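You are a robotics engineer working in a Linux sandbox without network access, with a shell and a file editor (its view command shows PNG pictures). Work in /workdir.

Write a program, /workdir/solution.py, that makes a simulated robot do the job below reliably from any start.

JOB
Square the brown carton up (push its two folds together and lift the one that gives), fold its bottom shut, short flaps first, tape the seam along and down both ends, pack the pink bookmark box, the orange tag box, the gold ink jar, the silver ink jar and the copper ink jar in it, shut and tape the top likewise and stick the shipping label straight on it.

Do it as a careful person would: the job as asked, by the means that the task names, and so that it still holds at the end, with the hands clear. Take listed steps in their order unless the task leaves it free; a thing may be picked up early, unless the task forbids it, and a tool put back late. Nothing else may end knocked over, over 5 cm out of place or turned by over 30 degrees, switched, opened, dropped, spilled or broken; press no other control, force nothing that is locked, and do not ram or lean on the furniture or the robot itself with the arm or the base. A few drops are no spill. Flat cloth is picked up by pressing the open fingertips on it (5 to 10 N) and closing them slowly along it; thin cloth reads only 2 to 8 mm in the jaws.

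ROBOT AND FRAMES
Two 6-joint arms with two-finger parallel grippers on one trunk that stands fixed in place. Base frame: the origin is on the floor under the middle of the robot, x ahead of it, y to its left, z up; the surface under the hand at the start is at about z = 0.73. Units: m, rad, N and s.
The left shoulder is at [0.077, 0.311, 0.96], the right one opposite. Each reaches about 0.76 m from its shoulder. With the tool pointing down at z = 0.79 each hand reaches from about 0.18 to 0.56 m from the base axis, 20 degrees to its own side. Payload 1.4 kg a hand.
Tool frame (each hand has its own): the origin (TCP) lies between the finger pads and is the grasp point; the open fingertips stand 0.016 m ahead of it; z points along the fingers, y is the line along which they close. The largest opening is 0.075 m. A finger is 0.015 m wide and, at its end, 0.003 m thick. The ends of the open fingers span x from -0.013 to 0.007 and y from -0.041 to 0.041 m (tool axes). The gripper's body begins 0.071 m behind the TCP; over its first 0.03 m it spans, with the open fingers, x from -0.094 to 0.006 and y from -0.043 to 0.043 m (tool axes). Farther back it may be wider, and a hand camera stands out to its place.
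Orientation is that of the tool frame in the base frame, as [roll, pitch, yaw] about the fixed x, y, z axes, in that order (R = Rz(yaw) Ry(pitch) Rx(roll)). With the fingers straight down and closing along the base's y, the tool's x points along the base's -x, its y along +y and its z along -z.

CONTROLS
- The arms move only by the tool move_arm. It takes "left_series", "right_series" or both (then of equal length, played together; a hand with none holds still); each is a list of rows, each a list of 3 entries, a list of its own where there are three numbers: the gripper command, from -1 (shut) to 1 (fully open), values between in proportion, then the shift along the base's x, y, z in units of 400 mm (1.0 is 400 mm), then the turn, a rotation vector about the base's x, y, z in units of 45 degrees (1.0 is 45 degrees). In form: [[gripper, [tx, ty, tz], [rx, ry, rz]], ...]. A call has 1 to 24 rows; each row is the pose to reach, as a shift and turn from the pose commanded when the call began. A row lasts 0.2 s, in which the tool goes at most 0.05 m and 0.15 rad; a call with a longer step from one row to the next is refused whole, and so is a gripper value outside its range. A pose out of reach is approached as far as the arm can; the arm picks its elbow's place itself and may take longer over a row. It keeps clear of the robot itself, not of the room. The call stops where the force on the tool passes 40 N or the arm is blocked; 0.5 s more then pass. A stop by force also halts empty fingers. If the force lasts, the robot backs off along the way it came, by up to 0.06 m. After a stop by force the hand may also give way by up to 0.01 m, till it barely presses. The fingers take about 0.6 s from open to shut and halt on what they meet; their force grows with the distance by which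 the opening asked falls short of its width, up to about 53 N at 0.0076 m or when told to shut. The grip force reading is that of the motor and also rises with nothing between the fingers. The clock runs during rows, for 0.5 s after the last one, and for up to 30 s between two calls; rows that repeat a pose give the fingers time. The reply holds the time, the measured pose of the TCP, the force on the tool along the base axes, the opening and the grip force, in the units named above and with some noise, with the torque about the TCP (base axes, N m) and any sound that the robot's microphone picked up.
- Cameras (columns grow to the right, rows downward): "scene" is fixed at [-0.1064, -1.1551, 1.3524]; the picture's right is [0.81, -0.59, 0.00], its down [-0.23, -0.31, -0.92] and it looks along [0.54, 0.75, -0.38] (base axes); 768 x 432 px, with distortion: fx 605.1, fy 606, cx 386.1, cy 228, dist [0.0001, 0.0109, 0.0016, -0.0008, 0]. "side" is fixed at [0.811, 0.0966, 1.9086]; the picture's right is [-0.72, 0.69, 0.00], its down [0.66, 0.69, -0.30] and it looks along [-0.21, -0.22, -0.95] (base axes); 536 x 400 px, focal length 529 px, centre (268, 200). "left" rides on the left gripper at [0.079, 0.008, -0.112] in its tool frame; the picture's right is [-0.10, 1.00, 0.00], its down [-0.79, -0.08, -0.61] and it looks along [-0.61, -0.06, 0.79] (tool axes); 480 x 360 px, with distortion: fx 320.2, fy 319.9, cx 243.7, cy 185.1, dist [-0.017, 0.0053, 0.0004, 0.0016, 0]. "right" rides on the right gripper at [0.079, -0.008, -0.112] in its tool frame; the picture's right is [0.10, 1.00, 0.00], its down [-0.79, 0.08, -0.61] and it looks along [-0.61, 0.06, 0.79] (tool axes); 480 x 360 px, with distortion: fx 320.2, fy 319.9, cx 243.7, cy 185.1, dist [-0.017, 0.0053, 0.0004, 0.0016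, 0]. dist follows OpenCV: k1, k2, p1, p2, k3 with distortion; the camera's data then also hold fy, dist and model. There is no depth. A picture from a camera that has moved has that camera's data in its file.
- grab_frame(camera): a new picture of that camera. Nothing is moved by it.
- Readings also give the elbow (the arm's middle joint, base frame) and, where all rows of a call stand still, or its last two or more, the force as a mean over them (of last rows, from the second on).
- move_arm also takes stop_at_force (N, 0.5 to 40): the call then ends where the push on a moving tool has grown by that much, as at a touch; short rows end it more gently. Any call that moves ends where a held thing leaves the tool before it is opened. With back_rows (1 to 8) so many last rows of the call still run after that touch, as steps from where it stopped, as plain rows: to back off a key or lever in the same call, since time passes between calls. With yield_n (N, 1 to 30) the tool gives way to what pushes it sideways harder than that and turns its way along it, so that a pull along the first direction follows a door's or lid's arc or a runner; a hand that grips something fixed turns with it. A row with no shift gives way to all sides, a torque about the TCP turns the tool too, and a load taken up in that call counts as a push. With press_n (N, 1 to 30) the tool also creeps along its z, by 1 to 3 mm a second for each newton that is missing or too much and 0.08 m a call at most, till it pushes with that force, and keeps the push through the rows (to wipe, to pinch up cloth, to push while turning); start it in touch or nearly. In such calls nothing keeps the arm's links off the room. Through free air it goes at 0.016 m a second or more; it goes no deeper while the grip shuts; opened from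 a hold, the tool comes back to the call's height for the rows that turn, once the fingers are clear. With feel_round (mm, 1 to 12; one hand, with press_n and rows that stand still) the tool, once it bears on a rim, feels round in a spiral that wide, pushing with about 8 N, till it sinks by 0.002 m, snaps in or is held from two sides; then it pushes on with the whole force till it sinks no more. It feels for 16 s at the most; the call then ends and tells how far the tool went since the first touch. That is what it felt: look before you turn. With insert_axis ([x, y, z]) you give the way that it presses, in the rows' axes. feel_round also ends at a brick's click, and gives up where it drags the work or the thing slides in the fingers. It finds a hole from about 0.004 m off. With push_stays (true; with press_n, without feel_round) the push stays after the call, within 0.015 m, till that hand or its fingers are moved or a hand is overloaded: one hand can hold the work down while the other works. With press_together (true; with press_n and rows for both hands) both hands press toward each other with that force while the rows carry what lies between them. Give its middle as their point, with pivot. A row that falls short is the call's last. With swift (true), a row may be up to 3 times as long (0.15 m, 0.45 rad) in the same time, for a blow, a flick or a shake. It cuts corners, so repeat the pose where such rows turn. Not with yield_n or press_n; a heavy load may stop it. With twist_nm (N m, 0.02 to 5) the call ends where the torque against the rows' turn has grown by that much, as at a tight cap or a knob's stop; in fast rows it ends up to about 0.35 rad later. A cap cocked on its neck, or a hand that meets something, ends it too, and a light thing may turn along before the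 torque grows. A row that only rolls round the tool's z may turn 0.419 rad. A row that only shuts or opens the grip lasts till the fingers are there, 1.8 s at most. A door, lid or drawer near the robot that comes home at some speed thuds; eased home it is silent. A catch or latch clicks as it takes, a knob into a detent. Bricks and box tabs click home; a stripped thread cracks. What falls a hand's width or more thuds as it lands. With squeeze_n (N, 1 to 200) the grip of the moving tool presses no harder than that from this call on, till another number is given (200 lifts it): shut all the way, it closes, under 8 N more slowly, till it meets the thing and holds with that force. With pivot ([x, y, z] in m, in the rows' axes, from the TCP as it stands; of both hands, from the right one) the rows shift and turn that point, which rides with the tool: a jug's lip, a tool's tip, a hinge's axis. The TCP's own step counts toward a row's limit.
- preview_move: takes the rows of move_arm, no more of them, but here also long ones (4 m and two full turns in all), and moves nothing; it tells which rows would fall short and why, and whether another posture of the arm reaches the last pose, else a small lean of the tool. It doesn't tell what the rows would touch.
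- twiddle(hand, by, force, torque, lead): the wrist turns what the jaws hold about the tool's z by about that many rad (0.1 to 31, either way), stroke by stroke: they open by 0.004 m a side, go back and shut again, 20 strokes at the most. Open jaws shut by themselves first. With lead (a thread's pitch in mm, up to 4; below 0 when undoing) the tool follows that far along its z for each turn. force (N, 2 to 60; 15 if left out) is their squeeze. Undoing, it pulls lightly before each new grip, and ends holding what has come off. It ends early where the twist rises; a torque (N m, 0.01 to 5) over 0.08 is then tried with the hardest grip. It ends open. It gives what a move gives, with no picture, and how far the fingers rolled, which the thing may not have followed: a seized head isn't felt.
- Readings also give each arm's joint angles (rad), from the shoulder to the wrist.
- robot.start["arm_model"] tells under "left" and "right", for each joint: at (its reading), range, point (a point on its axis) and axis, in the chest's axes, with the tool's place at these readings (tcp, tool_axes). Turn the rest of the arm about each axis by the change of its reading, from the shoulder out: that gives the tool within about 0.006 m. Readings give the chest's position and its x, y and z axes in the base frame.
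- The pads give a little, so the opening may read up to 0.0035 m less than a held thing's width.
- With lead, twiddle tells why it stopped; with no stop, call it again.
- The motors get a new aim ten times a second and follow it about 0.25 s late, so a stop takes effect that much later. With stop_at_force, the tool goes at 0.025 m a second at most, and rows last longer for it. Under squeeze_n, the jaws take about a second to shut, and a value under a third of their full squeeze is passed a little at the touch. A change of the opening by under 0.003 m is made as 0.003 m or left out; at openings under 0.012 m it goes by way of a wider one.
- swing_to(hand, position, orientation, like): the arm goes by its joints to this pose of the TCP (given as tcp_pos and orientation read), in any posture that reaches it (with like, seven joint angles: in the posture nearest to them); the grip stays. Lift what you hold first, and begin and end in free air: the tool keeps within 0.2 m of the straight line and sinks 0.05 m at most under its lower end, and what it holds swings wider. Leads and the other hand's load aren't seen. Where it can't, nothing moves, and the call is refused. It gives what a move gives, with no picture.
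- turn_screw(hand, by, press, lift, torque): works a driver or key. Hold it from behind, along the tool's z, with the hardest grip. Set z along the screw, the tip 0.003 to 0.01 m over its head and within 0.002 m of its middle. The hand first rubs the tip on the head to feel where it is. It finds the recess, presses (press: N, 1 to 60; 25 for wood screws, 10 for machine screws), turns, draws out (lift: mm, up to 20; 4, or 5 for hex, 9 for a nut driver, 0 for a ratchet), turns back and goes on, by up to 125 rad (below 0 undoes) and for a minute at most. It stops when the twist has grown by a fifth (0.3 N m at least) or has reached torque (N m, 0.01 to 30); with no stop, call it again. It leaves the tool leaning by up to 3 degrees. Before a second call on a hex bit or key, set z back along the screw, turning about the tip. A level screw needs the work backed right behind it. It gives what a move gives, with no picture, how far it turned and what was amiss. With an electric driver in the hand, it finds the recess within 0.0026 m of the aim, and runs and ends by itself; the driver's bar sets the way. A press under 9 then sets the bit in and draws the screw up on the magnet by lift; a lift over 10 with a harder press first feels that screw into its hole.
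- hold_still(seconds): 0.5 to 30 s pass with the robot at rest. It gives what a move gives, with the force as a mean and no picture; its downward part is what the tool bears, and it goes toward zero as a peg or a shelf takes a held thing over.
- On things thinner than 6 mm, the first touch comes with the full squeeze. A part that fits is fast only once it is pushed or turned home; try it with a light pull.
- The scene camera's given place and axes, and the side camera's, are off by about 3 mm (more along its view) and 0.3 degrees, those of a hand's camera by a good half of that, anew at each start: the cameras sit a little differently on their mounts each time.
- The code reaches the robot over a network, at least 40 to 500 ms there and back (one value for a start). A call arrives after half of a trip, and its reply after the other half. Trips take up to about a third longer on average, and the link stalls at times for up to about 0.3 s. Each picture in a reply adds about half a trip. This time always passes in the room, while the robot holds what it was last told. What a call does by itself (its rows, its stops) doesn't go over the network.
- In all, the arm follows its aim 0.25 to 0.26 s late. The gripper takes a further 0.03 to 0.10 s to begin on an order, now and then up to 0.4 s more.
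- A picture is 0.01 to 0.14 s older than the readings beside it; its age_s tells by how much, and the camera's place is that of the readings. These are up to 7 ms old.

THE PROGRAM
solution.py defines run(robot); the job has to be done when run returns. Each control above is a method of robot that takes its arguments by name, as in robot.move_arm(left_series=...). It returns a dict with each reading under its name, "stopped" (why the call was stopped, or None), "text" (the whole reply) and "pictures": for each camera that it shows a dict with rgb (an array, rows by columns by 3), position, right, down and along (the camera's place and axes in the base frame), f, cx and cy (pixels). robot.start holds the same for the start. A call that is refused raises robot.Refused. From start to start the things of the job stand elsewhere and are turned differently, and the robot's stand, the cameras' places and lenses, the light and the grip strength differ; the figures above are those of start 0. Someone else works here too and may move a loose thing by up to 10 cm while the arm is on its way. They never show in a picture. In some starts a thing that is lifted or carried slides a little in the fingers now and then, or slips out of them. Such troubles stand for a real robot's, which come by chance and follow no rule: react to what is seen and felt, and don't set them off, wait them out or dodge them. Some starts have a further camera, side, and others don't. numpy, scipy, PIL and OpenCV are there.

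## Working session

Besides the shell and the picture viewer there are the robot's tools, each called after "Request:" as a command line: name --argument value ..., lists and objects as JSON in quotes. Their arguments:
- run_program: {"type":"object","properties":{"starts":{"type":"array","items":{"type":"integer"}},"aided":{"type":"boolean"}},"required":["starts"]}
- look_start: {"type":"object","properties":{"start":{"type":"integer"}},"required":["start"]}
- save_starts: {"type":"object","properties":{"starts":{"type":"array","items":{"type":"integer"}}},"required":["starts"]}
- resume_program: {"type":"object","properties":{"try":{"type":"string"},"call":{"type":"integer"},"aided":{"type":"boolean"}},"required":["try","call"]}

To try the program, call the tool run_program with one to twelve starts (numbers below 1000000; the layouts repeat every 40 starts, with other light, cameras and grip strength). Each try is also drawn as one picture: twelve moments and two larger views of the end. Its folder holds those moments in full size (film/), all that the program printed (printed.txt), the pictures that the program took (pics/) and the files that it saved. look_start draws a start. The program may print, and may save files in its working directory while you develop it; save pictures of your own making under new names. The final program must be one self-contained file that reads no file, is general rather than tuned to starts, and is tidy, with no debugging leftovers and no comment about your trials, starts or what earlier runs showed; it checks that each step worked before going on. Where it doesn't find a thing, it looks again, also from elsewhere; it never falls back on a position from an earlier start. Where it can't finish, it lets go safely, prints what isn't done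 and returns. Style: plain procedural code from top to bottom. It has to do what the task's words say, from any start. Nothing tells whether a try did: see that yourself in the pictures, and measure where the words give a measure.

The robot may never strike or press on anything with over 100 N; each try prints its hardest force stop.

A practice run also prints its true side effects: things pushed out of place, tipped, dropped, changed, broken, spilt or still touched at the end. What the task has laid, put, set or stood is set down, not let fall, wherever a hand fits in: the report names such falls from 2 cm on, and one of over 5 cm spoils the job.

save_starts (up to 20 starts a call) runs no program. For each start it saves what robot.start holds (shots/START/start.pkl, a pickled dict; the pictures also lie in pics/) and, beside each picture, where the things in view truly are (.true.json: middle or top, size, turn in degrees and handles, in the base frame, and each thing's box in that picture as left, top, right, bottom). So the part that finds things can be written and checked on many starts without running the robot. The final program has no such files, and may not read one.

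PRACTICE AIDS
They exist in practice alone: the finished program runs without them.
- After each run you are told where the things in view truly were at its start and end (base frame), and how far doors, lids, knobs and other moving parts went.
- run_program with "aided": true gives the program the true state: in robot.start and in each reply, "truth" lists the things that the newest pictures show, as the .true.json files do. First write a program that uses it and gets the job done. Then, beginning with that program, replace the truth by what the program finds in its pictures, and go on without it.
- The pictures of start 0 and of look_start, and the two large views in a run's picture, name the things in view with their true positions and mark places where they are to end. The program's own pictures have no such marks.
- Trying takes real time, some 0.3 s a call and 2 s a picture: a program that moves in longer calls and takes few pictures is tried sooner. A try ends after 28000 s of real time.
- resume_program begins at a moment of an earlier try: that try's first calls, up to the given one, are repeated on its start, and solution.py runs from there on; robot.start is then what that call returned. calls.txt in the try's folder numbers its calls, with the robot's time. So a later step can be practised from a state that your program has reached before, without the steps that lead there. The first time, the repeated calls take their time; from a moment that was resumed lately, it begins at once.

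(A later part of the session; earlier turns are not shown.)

View /workdir/v/a.png

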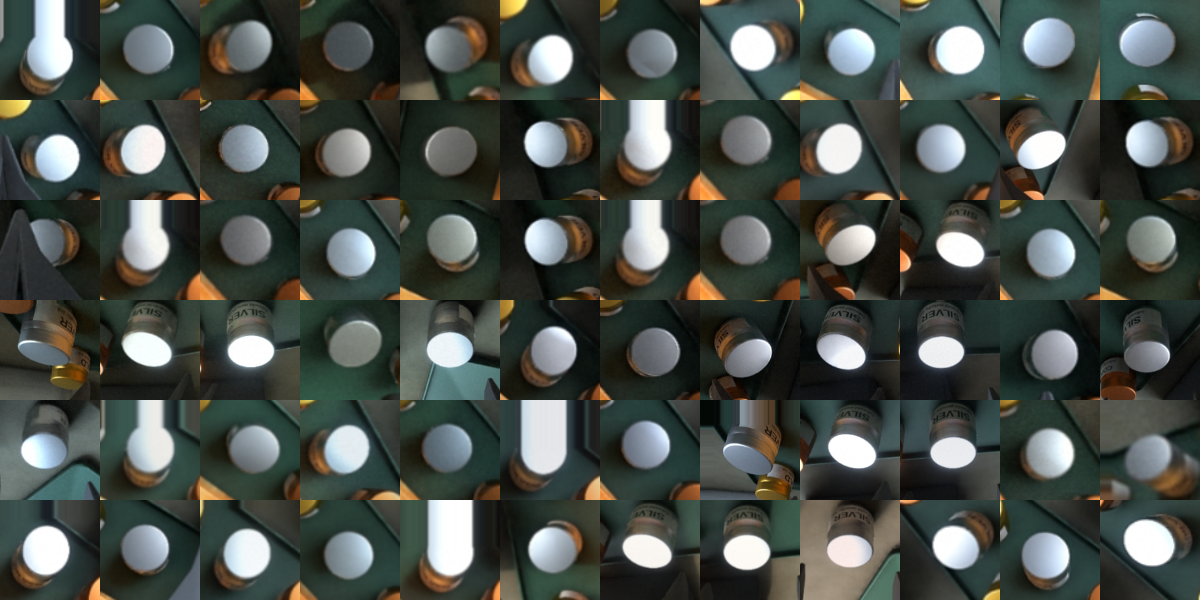

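```bash
cd /workdir && ls && wc -l src/*.py && ls tools exp
```

```text
__pycache__
cl.sh
exp
last.sh
lg.sh
m.sh
mk.sh
mv.sh
old
pics
r.sh
runs
sees.sh
shots
solution.py
sq.sh
src
start0
tools
v
   583 src/base.py
    69 src/carton.py
    74 src/dbg.py
   195 src/flaps.py
   192 src/gun.py
    96 src/label.py
    76 src/main.py
   180 src/pack.py
   225 src/see.py
   221 src/square.py
   141 src/survey.py
   234 src/things.py
   110 src/turn.py
  2396 total
exp:
a1.py
a10.py
a2.py
a3.py
a4.py
a5.py
a6.py
a7.py
a8.py
a9.py
c1.py
c2.py
common.py
e1.py
e2.py
e3.py
e4.py
e5.py
f1.py
full.py
g1.py
g2.py
g3.py
oor.py
p1.py
pf.py
res.py
s1.py
s2.py
s3.py
s4.py
s5.py
s6.py
s7.py
s8.py
s9.py
sq.py
sq_edge.py
sq_t.py
t1.py
tp.py
view.py

tools:
blk.py
cal1.py
cal2.py
cf.py
col.py
crop.py
cv.py
dry.py
dsq.sh
ed.sh
env.py
fa.py
fa2.py
fc.py
fl.py
geo.py
gl.py
gl2.py
gp.py
hd.py
hv.py
jd.py
k1.py
k10.py
k11.py
k12.py
k13.py
k2.py
k20.py
k21.py
k22.py
k23.py
k24.py
k3.py
k4.py
k5.py
k6.py
k7.py
k8.py
k9.py
kin.py
lay.py
meet.py
mos.py
ot.py
ov.py
p1.py
rd.py
sl.py
sn.py
span.py
strip.py
sub.py
sv.py
t.py
t2.py
tk.py
tq.py
tr.py
truth.py
tw.py
```

```bash
cd /workdir && cat src/see.py src/things.py
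```

```text
# ---------------------------------------------------------------- pictures

# A colour's direction from the table's hue (red over green, green over blue), its tolerance, and the strengths between which it sets in.
HUES = {'tan': (52, 38, 0.25, 0.65), 'card': (60, 50, 0.1, 0.45), 'pink': (-38, 18, 0.05, 0.18), 'orange': (50, 16, 0.17, 0.35),
        'gold': (73, 8, 0.15, 0.4), 'copper': (42, 11, 0.17, 0.4), 'green': (165, 28, 0.08, 0.2), 'red': (-5, 22, 0.1, 0.3), 'tape': (60, 14, 0.2, 0.4)}
CUBE = np.array([[x, y, z] for x in (-1, 1) for y in (-1, 1) for z in (-1, 1)], float)
DRUM = np.array([heading(a) + z * EZ for a in range(0, 360, 15) for z in (-1, 1)])


def ramp(v, low, high):
    return np.clip((v - low) / (high - low), 0, 1)


def nudged(at, by):
    return at[0] + by[:3], from_rotvec(by[3:6]) @ at[1]


def picture(name, shot=None):
    """A camera's view: where it stood, its lens, brightness and hues without the lens's distortion, and what the arms hide."""
    shot = shot or grab(name)
    K = np.array([[shot['f'], 0, shot['cx'] - 0.5], [0, shot.get('fy', shot['f']), shot['cy'] - 0.5], [0, 0, 1]])
    rgba = cv2.undistort(np.dstack([shot['rgb'], np.ones(shot['rgb'].shape[:2])]).astype(np.float32), K, np.array(shot.get('dist', np.zeros(5)), float))
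    sharp, soft = [cv2.GaussianBlur(rgba[..., :3], (0, 0), blur) + 10 for blur in (0.6, 1.0)]
    view = dict(name=name, K=K, look=np.dstack([sharp.mean(2), 3 * (soft[..., 0] - soft[..., 1]), 2 * (soft[..., 1] - soft[..., 2])]),
                hues=np.log(soft[..., :2] / soft[..., 1:]), glare=ramp(soft[..., 0], 240, 258), free=(rgba[..., 3] > 0.99).astype(np.uint8), arms=np.zeros((0, 4)), likeness={})
    view['pose'] = vec(*shot['position']), Rotation.from_matrix(np.array([shot[k] for k in ('right', 'down', 'along')]).T).as_matrix()
    if name in HANDS:
        p, R = read_pose(name)
        view.update(q=read_joints(name), mount=(R.T @ (view['pose'][0] - p), R.T @ view['pose'][1]))
        view['pose'] = within(pose(name), view['mount'])
        fingers = hand_shape(name, width(name))[:64, :3]
        for side in (0, 1):
            ends = np.vstack([fingers[side::2], fingers[side::2] * vec(1, 0, 1) + (side - 0.5) * width(name) * EY])
            cv2.fillConvexPoly(view['free'], cv2.convexHull(pixels(dict(view, pose=view['mount']), ends)[0].astype(np.int32)), 0)
        view['free'][int(K[1, 2] + 0.32 * K[1, 1]):] = 0
    else:
        view['pose'] = nudged(view['pose'], S['nudge'].get(name, np.zeros(6)))
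    view['free'] = cv2.erode(view['free'], np.ones((11, 11), np.uint8), borderValue=0)
    for hand in HANDS:
        middles, radii, _ = arm_balls(hand, read_joints(hand), hand_shape(hand, width(hand)))
        upper = middles[-1] + np.linspace(0.25, 1, 4)[:, None] * (shoulder(hand) - middles[-1])
        balls = np.vstack([np.c_[middles, np.maximum(radii, 0.012) + 0.004], np.c_[upper, np.full(4, 0.05)]])
        view['arms'] = np.vstack([view['arms'], balls[-14 - len(S['held'][hand]):-14] if hand == name else balls])
    return view


def pixels(view, points):
    """Where points lie in a picture, and their depth."""
    h = (points - view['pose'][0]) @ (view['pose'][1] @ view['K'].T)
    return h[..., :2] / np.maximum(h[..., 2:], 0.001), h[..., 2]


def sample(image, uv):
    return cv2.remap(image, uv.reshape(-1, uv.shape[-2], 2).astype(np.float32), None, cv2.INTER_LINEAR).reshape(uv.shape[:-1] + image.shape[2:])


def likeness(view, colour):
    """How much each pixel has a colour, from 0 to 1; of warm and white only differences count."""
    if colour not in view['likeness']:
        *cast, tan = np.median(S['cast'].get(view['name'], [(-0.04, 0.07, 0.22)]), 0)
        (a, b), light = np.moveaxis(view['hues'] - cast, 2, 0), view['look'][..., 0]
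        if colour == 'warm':
            like = np.minimum(a + b, 0.5) / 0.12
        elif colour == 'white':
            like = np.log(light) / 0.4 - np.maximum(np.hypot(a, b) - 0.15, 0) / 0.1
        elif colour == 'silver':
            like = ramp(0.5 * a + b, 0.08, -0.08) * ramp(np.abs(a - 0.4 * b), 0.16, 0.09)
        else:
            direction, tolerance, weak, strong = HUES[colour]
            strength = (a + b) / tan if colour in ('tan', 'card') else np.hypot(a, b)
            like = ramp(strength, weak, strong) * ramp(np.abs(wrap(np.degrees(np.arctan2(b, a)) - direction)), 1.8 * tolerance, tolerance) * ramp(light, 18, 30)
        view['likeness'][colour] = like.astype(np.float32)
    return view['likeness'][colour]


def crossings(origin, points, boxes):
    """For rays from an origin through points, the share of the way at which each enters each box, or infinity."""
    middle, axes, half = [np.array(part) for part in zip(*boxes)]
    start, way = np.einsum('bi,bij->bj', origin - middle, axes), np.einsum('ni,bij->nbj', points - origin, axes) + 1e-12
    near, far = ((-np.sign(way) * half - start) / way).max(-1), ((np.sign(way) * half - start) / way).min(-1)
    return np.where((near < far) & (near > 0), near, np.inf)


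def in_sight(view, points, boxes):
    origin, (uv, depth) = view['pose'][0], pixels(view, points)
    rays, balls = points - origin, view['arms'][:, :3] - origin
    length = np.linalg.norm(rays, axis=1)
    along = np.clip(rays @ balls.T / length[:, None], 0, length[:, None])
    hidden = ((balls ** 2).sum(1) - 2 * along * (rays @ balls.T) / length[:, None] + along ** 2 < view['arms'][:, 3] ** 2).any(1)
    if len(boxes):
        hidden |= crossings(origin, points, boxes).min(1) < 1
    return (depth > 0.03) & (sample(view['free'], uv[None])[0] > 0) & ~hidden


def balance(view, parts):
    """Notes the hue that the table has round the flat carton in this camera, and how much warmer the carton is."""
    line = contour(view, parts, [], 0.005)
    if len(line['points']) > 30:
        table, card = [np.median(sample(view['hues'], pixels(view, line['points'][None] + side * line['out'])[0])[0], 0) for side in (0.025, -0.015)]
        S['cast'].setdefault(view['name'], []).append(np.r_[table, np.clip((card - table).sum(), 0.12, 0.3)])


# ---------------------------------------------------------------- fitting shapes to pictures

def vertices(parts):
    """A part is a box, its colour, and CUBE or DRUM for its form."""
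    return [middle + (form * half) @ axes.T for (middle, axes, half), _, form in parts]


def contour(view, parts, others, spacing):
    """Points on the outlines of parts, each between two vertices, with the direction out of the outline.
    Where others is a list of boxes, only the points that the view shows."""
    origin, rows, first, every = view['pose'][0], [np.zeros((0, 4))], 0, vertices(parts)
    for i, ends in enumerate(every):
        uv, depth = pixels(view, ends)
        if depth.min() > 0.02:
            a = cv2.convexHull(uv.astype(np.float32), returnPoints=False)[:, 0]
            b = np.roll(a, -1)
            lengths = np.linalg.norm(ends[b] - ends[a], axis=1)
            gone = np.arange(spacing / 2, lengths.sum(), spacing)
            j = np.searchsorted(lengths.cumsum(), gone)
            rows.append(np.c_[first + a[j], first + b[j], 1 - (lengths.cumsum()[j] - gone) / lengths[j], np.full(len(j), i)])
        first += len(ends)
    rows, every = np.vstack(rows), np.vstack(every)
    (a, b, part), share = rows[:, [0, 1, 3]].T.astype(int), rows[:, 2:3]
    points = every[a] + (every[b] - every[a]) * share
    out = np.cross(every[b] - every[a], points - origin)
    out /= np.linalg.norm(out, axis=1, keepdims=True) + 1e-12
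    line = dict(a=a, b=b, share=share, points=points, out=out, colour=np.array([p[1] for p in parts])[part])
    if not len(points):
        return dict(line, backed=np.zeros(0, bool))
    hits = crossings(origin, points + 0.003 * out, [p[0] for p in parts])
    hits[np.arange(len(part)), part] = np.inf
    hits[(np.array([p[1] for p in parts]) != line['colour'][:, None]) & (hits > 0.98)] = np.inf
    behind = (hits.min(1) - 1) * np.linalg.norm(points - origin, axis=1)
    keep = (behind > 0.012) & (others is None or in_sight(view, points, others))
    return {key: value[keep] for key, value in dict(line, backed=np.isfinite(behind)).items()}


def colours(view, line, uv):
    """How much pixels have the colour of the outline's point that they belong to; the points run along the first axis."""
    found = np.zeros(uv.shape[:-1], np.float32)
    for colour in set(line['colour']):
        found[line['colour'] == colour] = sample(likeness(view, colour), uv[line['colour'] == colour])
    return found


def edges(view, line, reach):
    """The likeliest edge within a reach of each point of an outline: how far out it lies, how sure it is, and a pixel's size there."""
    pixel = pixels(view, line['points'])[1] / view['K'][0, 0]
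    count = int(max(reach / np.median(pixel), 1.5) * 2)
    offsets = np.arange(-count - 6, count + 7) / 2
    uv = pixels(view, line['points'][:, None] + (pixel[:, None] * offsets)[..., None] * line['out'][:, None])[0]
    look, own, free = sample(view['look'], uv), np.clip(colours(view, line, uv), 0, 1), sample(view['free'], uv)
    drop, lit = look[:, 4:-8] - look[:, 8:-4], np.isin(line['colour'], ('card', 'white'))[:, None]
    change = np.where(lit, np.maximum(drop @ vec(1, 0.4, 0.6), 0), np.linalg.norm(drop, axis=-1))
    maybe = np.maximum(own, sample(view['glare'], uv))
    inner, outer = np.maximum(maybe[:, :-12], maybe[:, 2:-10]), np.minimum(own[:, 12:], own[:, 10:-2])
    inner = np.maximum(inner, 0.8 * ramp(look[:, :-12, 0] / (look[:, 12:, 0] + 1), 1.1, 1.3) * np.isin(line['colour'], ('card', 'tan'))[:, None])
    sure = change / (change + 0.1 * np.maximum(look[:, :-12, 0], look[:, 12:, 0]) + 3) * (0.15 + 0.85 * inner) * (1 - np.where(line['backed'][:, None], 0.4, 0.75 * outer * ~lit)) * free[:, 6:-6]
    sure[:, 1:-1] *= (change[:, 1:-1] >= change[:, 2:]) & (change[:, 1:-1] >= change[:, :-2])
    j = 1 + (sure * np.exp(-0.5 * (offsets[6:-6] * 2 / count) ** 2))[:, 1:-1].argmax(1)
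    i = np.arange(len(j))
    before, peak, after = change[i, j - 1], change[i, j], change[i, j + 1]
    fine = np.clip((after - before) / (4 * peak - 2 * before - 2 * after + 1e-9), -0.5, 0.5)
    return (offsets[j + 6] + fine / 2) * pixel, sure[i, j], pixel


def cover(view, parts, move, margin):
    """How well an outline parts its colour from the rest, for each of many ways in which move shifts its points."""
    line = contour(view, parts, None, 1.5 * margin)
    line = {key: value[~line['backed']] for key, value in line.items()}
    if not len(line['points']):
        return 0
    inner, outer = [pixels(view, move(line['points'] + side * margin * line['out']).swapaxes(0, 1))[0] for side in (-1, 1)]
    return ((np.clip(colours(view, line, inner) - colours(view, line, outer), -0.5, 1) - 0.2) * sample(view['free'], inner) * sample(view['free'], outer)).sum(0)


def search(make, views, others, middle, extent, step, yaws, count=1):
    """Of the free places within an extent of a middle and these turns, those few at which make(x, y, yaw) covers its colours best."""
    shifts = np.array([[x, y, 0] for x in np.arange(-extent[0], extent[0], step) for y in np.arange(-extent[1], extent[1], step)])
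    scores, peaks = np.zeros((len(yaws), len(shifts))), []
    for view in views:
        for i, yaw in enumerate(yaws):
            scores[i] += cover(view, make(vec(*middle[:2], yaw)), lambda points: points + shifts[:, None], step)
    if len(others):
        scores[:, gaps(make(vec(*middle[:2], 0))[0][0][0] + shifts, others) < 0.01] = -np.inf
    for _ in range(count):
        i, j = np.unravel_index(scores.argmax(), scores.shape)
        peaks.append(vec(*(middle[:2] + shifts[j, :2]), yaws[i]))
        scores[np.ix_(np.abs(wrap(np.asarray(yaws) - yaws[i])) < 25, np.linalg.norm(shifts - shifts[j], axis=1) < 3 * step)] = -np.inf
    return peaks


def refine(make, x, spread, views, others, slops, reaches, spacing=0.007, blur=0.001):
    """Fits the numbers x of the shape make(x) to the edges in views, each of which may be off by its slop in place and turn.
    Edges may seem to lie out by blur pixels. Gives x, the share of the outline that was found,
    and for all numbers (x, then six a view, then its blur) their changes and what is known of them."""
    n, prior = len(x), np.concatenate([spread] + [np.repeat(slop, 3) for slop in slops] + [np.full(len(views), blur)])
    change = np.zeros(len(prior))
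    for reach in reaches:
        parts = make(x + change[:n])
        slopes = np.stack([np.vstack(vertices(make(x + change[:n] + 0.01 * d))) - np.vstack(vertices(parts)) for d in np.diag(spread)] or [np.vstack(vertices(parts))], -1)[..., :n] / 0.01
        rows, found = [np.zeros((0, len(prior) + 3))], []
        for i, view in enumerate(views):
            view = dict(view, pose=nudged(view['pose'], change[n + 6 * i:n + 6 * i + 6]))
            line = contour(view, parts, others, spacing)
            if len(line['points']) > 3:
                miss, sure, pixel = edges(view, line, reach)
                J = np.zeros((len(miss), len(prior)))
                J[:, :n] = np.einsum('ni,nij->nj', line['out'], slopes[line['a']] + (slopes[line['b']] - slopes[line['a']]) * line['share'][..., None])
                J[:, n + 6 * i:n + 6 * i + 6] = -np.c_[line['out'], np.cross(line['points'] - view['pose'][0], line['out'])] * np.repeat(slops[i], 3)
                J[:, i - len(views)], miss = blur * pixel, miss - change[i - len(views)] * pixel
                rows.append(np.c_[J, miss, sure ** 2, np.hypot(pixel, 0.0007)])
                found += list(((sure > 0.25) & (np.abs(miss) < 2 * pixel + 0.001))[~line['backed']])
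        rows, step = np.vstack(rows), np.zeros(len(prior))
        J, (miss, sure, size) = rows[:, :-3], rows[:, -3:].T
        for tolerance in (1, 0.5, 0.3, 0.25):
            weight = sure / size ** 2 / (1 + ((miss - J @ step) / np.maximum(tolerance * reach, size)) ** 2) ** 2
            information = J.T * weight @ J + np.eye(len(prior))
            step = np.linalg.solve(information, J.T @ (weight * miss) - change / prior)
        change += step * prior
    return x + change[:n], np.sum(found) / (len(found) + 8), change, information / np.outer(prior, prior)


# ---------------------------------------------------------------- how the things look

TITLES = {'flat': 'flat carton', 'tray': 'tray', 'gun': 'tape gun', 'label': 'shipping label', 'pink': 'pink bookmark box', 'orange': 'orange tag box',
          'gold': 'gold ink jar', 'silver': 'silver ink jar', 'copper': 'copper ink jar'}
# For each thing the step and the turns with which it is sought, and the share of its outline that must be found.
SEARCH = {'flat': (0.012, np.arange(0, 180, 8), 0.55), 'tray': (0.012, np.arange(0, 180, 8), 0.3), 'gun': (0.01, np.arange(0, 360, 8), 0.4),
          'label': (0.01, np.arange(-60, 61, 10), 0.45), 'pink': (0.008, np.arange(0, 180, 8), 0.45), 'orange': (0.008, np.arange(0, 180, 10), 0.45),
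          'gold': (0.005, [0], 0.35), 'silver': (0.005, [0], 0.3), 'copper': (0.005, [0], 0.35)}


def part(at, middle, half, colour, form=CUBE):
    return box(at[0] + at[1] @ middle, at[1], half), colour, form


def placed(x, z):
    return vec(x[0], x[1], z), rot(EZ, x[2])


def flat_carton(x):
    u = heading(x[2])
    return carton(vec(x[0], x[1], TABLE + 0.0061), np.stack([u, EZ, cross(u, EZ)], 1), 2, np.zeros(8))


def carton_parts(c):
    return [(plate, 'tan', CUBE) for plate in plates(c)]


def flat_parts(x, colour='card'):
    """The upper face of the flat carton."""
    every, thin = plates(flat_carton(x)), 0.0015
    return [(box(every[k][0] + thin * EZ - trim * every[k][1][:, 1], every[k][1], every[k][2] - vec(0, trim, thin)), colour, CUBE)
            for k, trim in ((1, 0), (2, 0), (5, 0.0004), (6, 0.0009), (9, 0.0004), (10, 0.0009))]


def thing_parts(name, x, rise=0.0):
    """The parts by which a loose thing is known, at a place and turn x."""
    at = placed(x, TABLE + rise)
    if name == 'flat':
        return flat_parts(x)
    if name == 'gun':
        return [part(at, vec(-0.0023, 0.006, 0.03), (0.0536, 0.0536, 0.024), 'tape', DRUM), part(at, vec(-0.0023, 0.006, 0.054), (0.0355, 0.0355, 0.001), 'red', DRUM),
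                part(at, vec(-0.1257, -0.0225, 0.0295), (0.0635, 0.01, 0.015), 'red')]
    if name == 'label':
        return [part(at, vec(0, 0, 0.0745), (0.051, 0.0387, 0.0002), 'white'), part(at, vec(0.036, 0, 0.037), (0.0535, 0.0586, 0.0366), 'silver')]
    if name == 'tray':
        return [part(at, vec(0, 0, 0.005), (0.125, 0.1, 0.005), 'green')]
    if name in JARS:
        return [part(at, vec(0, 0, 0.036), (0.0187, 0.0187, 0.008), name, DRUM)]
    return [part(at, vec(0, 0, 0.003 + SIZES[name][2] / 2), SIZES[name] / 2, name)]


def known(*but):
    """The boxes of the things that may hide others."""
    return [b for name, boxes in S['things'].items() if name not in but + ('tray', 'beyond') for b in boxes]


def slops(views):
    return [(0.0015, 0.005) if view['name'] in HANDS else (0.002, 0.003) for view in views]


def doubt(information, yaw, lever):
    """How far a fitted thing may be off, from what is known of its place and, at this index, its turn."""
    spread = np.sqrt(np.diag(np.linalg.inv(information)))
    return max(spread[0], spread[1], lever * np.radians(spread[yaw]))


def fit_thing(name, x, views, rise=0.0):
    """Fits a thing near x in the two views that show that place best. Gives its place and turn, and how sure that is: from 1 on it can be grasped by it."""
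    points = corners([p[0] for p in thing_parts(name, x, rise)])

    def worth(view):
        sight = points.mean(0) - view['pose'][0]
        return in_sight(view, (points + points.mean(0)) / 2, []).mean() * view['K'][0, 0] * sight[2] ** 2 / np.linalg.norm(sight) ** 3

    views = sorted(views, key=worth)[::-1][:2]
    views = [view for view in views if worth(view) >= 0.5 * worth(views[0])]
    step, _, need = SEARCH[name]
    x, found, _, information = refine(lambda x: thing_parts(name, x, rise), x, vec(0.02, 0.02, 0.01 if name in JARS else 10), views, known(name), slops(views),
                                      (1.2 * step, 0.006, 0.004, 0.003), 0.004 if name in JARS else 0.007)
    off = doubt(information, 2, 0.18 if name == 'gun' else 0.1)
    log('  fit', name, x, 'found %.2f doubt %.1f' % (found, 1000 * off), [(v['name'], int(worth(v))) for v in views], error(name, x))
    good = off < 0.004 and views[0]['name'] in HANDS and worth(views[0]) > 250 and views[0]['pose'][1][2, 2] < -0.15
    return x, found / need if good else min(found / need, 0.99) * min(1, 0.004 / off)


def locate(name, views, middle, extent):
    step, yaws, _ = SEARCH[name]
    peaks = search(lambda x: thing_parts(name, x)[:1 if name == 'label' else None], views, [] if name == 'tray' else known(name), middle, extent, step, yaws, 3)
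    fits = [fit_thing(name, x, views) for x in peaks]
    return max(zip(fits, (1.25, 1.05, 1)), key=lambda f: f[0][1] * f[1])[0]


def note(name, x, rise=0.0):
    """Keeps a thing's place and turn, and the room that it takes."""
    S['at'][name] = x
    if name == 'gun':
        p, G = lying_gun(x)
        S['things'][name] = [box(p, G, [0.05, 0.05, 0.027]), box(p + G @ vec(0.085, -0.04, 0), G, [0.032, 0.024, 0.027]),
                             box(p + G @ vec(-0.125, -0.025, 0), G, [0.065, 0.011, 0.015])]
    elif name == 'label':
        S['things'][name] = [part(placed(x, TABLE), middle, half, None)[0] for middle, half in
                             ((vec(0.033, 0, 0.0375), (0.059, 0.06, 0.0375)), (vec(-0.04, 0, 0.0745), (0.015, 0.042, 0.004)))]
    elif name == 'tray':
        S['things'][name] = [thing_parts(name, x)[0][0]]
    else:
        foot = TABLE + rise + (0.004 if gaps(vec(x[0], x[1], TABLE), S['things']['tray']) <= 0 else 0)
        S['things'][name] = [box(*placed(x, foot + SIZES[name][2] / 2), SIZES[name] / 2)]


def look_down(target, lean=0.0, hand=None):
    """A view from above a place, by the camera of the nearer hand."""
    hand = hand or ('left' if target[1] > -0.08 else 'right')
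    if np.linalg.norm((tip(OTHER[hand]) - target)[:2]) < 0.25:
        park(OTHER[hand])
    S['grip'][hand] = -1
    aim_camera(hand, vec(target[0], target[1], TABLE + 0.02), lean * EY - EZ, 0.34)
    return picture(hand)


def seek(name, views):
    """Finds a loose thing on the table. Till the views show it well, more are taken: from above its likeliest place, and all over the table."""
    S['things'].pop(name, None)
    spots = sorted([vec(x, y, 0) for x in (0.38, 0.58) for y in (-0.55, -0.2, 0.15)], key=lambda p: np.linalg.norm((p - S['at'].get(name, 0 * p))[:2]))
    for k in range(9):
        x, sureness = locate(name, views, vec(0.5, -0.18), (0.32, 0.62))
        if sureness >= 1:
            return note(name, x)
        views.append(look_down(spots[k // 2] if k % 2 else corners([p[0] for p in thing_parts(name, x)]).mean(0), 0.25 * (0, 1, -1)[k // 2 % 3]))
    raise Trouble('the %s is not to be found' % TITLES[name])


def recheck(name, hand):
    """Looks at a thing again from the hand that hovers over it. Gives the rigid motion by which it is off, or None if that is more than a little."""
    old, views, at, opening = S['at'][name], [picture(hand)], goal(hand), S['grip'][hand]
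    x, sureness = fit_thing(name, old, views)
    if sureness < 1.2:
        x, sureness = max((x, sureness), locate(name, views, old, (0.12, 0.12)), key=lambda f: f[1])
    if sureness >= 1:
        note(name, x)
    else:
        seek(name, views + [picture(camera) for camera in S['fixed']])
        park(OTHER[hand])
    x = S['at'][name]
    turn = rot(EZ, 0 if name in JARS else wrap(x[2] - old[2], 180 if name in SIZES else 360))
    if np.linalg.norm((x - old)[:2]) > 0.015 or turn[0, 0] < 0.99:
        return None
    if sureness < 1:
        S['grip'][hand] = opening
        travel(hand, at)
        settle(hand)
    return vec(x[0], x[1], 0) - turn @ vec(old[0], old[1], 0), turn


def level(c):
    """The carton resting on the table, with the axis that is most nearly upright quite so."""
    up = c['axes'][:, np.abs(c['axes'][2]).argmax()]
    return on_table(moved(c, from_rotvec(cross(up, EZ) * np.sign(up[2]))))


def altered(c, x):
    """The carton shifted, turned, sheared and with its flaps bent by the numbers x."""
    return dict(moved(c, from_rotvec(np.radians(x[3:6])), by=x[:3]), opened=c['opened'] + x[6], flaps=c['flaps'] + x[7:])


def flap_angle(c, k, views):
    """The angle at which the views show the edges of flap k best."""
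    angles, others = np.arange(-20, 125, 4), known('carton')
    scores = -((angles - c['flaps'][k]) / 30) ** 2
    for i, angle in enumerate(angles):
        for view in views:
            line = contour(view, carton_parts(bent(c, [k], angle)), others, 0.007)
            if len(line['points']) > 3:
                miss, sure, pixel = edges(view, line, 0.003)
                scores[i] += (np.minimum(sure, 0.5) * np.exp(-0.5 * (miss / (pixel + 0.001)) ** 2) - 0.2).sum()
    return angles[scores.argmax()]


def fit_carton(c, views, wide=False):
    """The carton as the views show it near where it is thought to be, and the share of its outline that they show there."""
    c = level(c)
    if wide:
        x = search(lambda x: carton_parts(moved(c, rot(EZ, x[2]))), views, [], c['middle'], (0.13, 0.13), 0.012, np.arange(-42, 43, 7))[0]
        c = moved(c, rot(EZ, x[2]), by=vec(*(x[:2] - c['middle'][:2]), 0))
    spread = np.r_[0.015, 0.015, 0.001, 0.3, 0.3, 5, 0.3 if c['flaps'].max() > 80 else 4, np.where(c['flaps'] > 80, 0.01, 3)]
    slop = [(0.0015, 0.005) if view['name'] in HANDS else (0.0008, 0.0008) for view in views]
    x, found, _, information = refine(lambda x: carton_parts(altered(c, x)), np.zeros(15), spread, views, known('carton'), slop, (0.018, 0.012, 0.007, 0.004, 0.003), blur=1)
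    return level(altered(c, x)), found * min(1, 0.005 / doubt(information, 5, 0.09))


def carton_in_sight(hand):
    """The share of the carton's corners that a free hand's camera has before it."""
    place, axes = within(pose(hand), camera_mount(hand))
    x, y, z = ((corners(plates(S['carton'])) - place) @ axes).T
    return 0 if S['push'][hand].any() or len(S['held'][hand]) else np.mean((z > 0.06) & (np.abs(x) < 0.7 * z) & (y > -0.52 * z) & (y < 0.3 * z))


def see_carton(loose=(), free=None):
    """Looks where the carton is, and at what angles its loose flaps stand. Gives how far it is from where it was thought to be.
    Where the views leave a doubt it looks again with every camera, and then from elsewhere with a free hand."""
    before, hand = S['carton'], max(HANDS, key=carton_in_sight)
    names = ['scene'] + [hand] * int(carton_in_sight(hand) > 0.25)
    views = [picture(name) for name in names]
    if before['opened'] < 5 and see_flat(views):
        S['maybe'] = []
        return np.linalg.norm(folds(S['carton']) - folds(before), axis=1).max()
    for effort in range(4 if free else 2):
        c, found = fit_carton(before, views)
        if found < 0.72:
            c, found = max([(c, found + 0.03)] + [fit_carton(guess, views, True) for guess in [before] + S['maybe']], key=lambda fit: fit[1])
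        for k in loose:
            c = bent(c, [k], flap_angle(c, k, views))
        if len(loose):
            c, found = fit_carton(c, views)
        c = judge(c, found, effort, views)
        if found > 0.6 - 0.04 * effort:
            note_carton(c)
            S['maybe'] = []
            return np.linalg.norm(folds(c) - folds(before), axis=1).max()
        if effort == 0:
            views += [picture(name) for name in S['fixed'] if name not in names]
        elif free:
            aim_camera(free, c['middle'], unit(c['middle'] - shoulder(free)) * (effort - 1) - EZ, 0.42)
            views.append(picture(free))
    raise Trouble('the carton is not as it should be')


def view_carton(loose=()):
    """Looks at the carton with the scene camera and, from its other side, with that of the left hand."""
    S['grip']['left'] = -1
    aim_camera('left', S['carton']['middle'], heading(-75) - 0.75 * EZ, 0.44)
    see_carton(loose, 'right')
    park('left')
```

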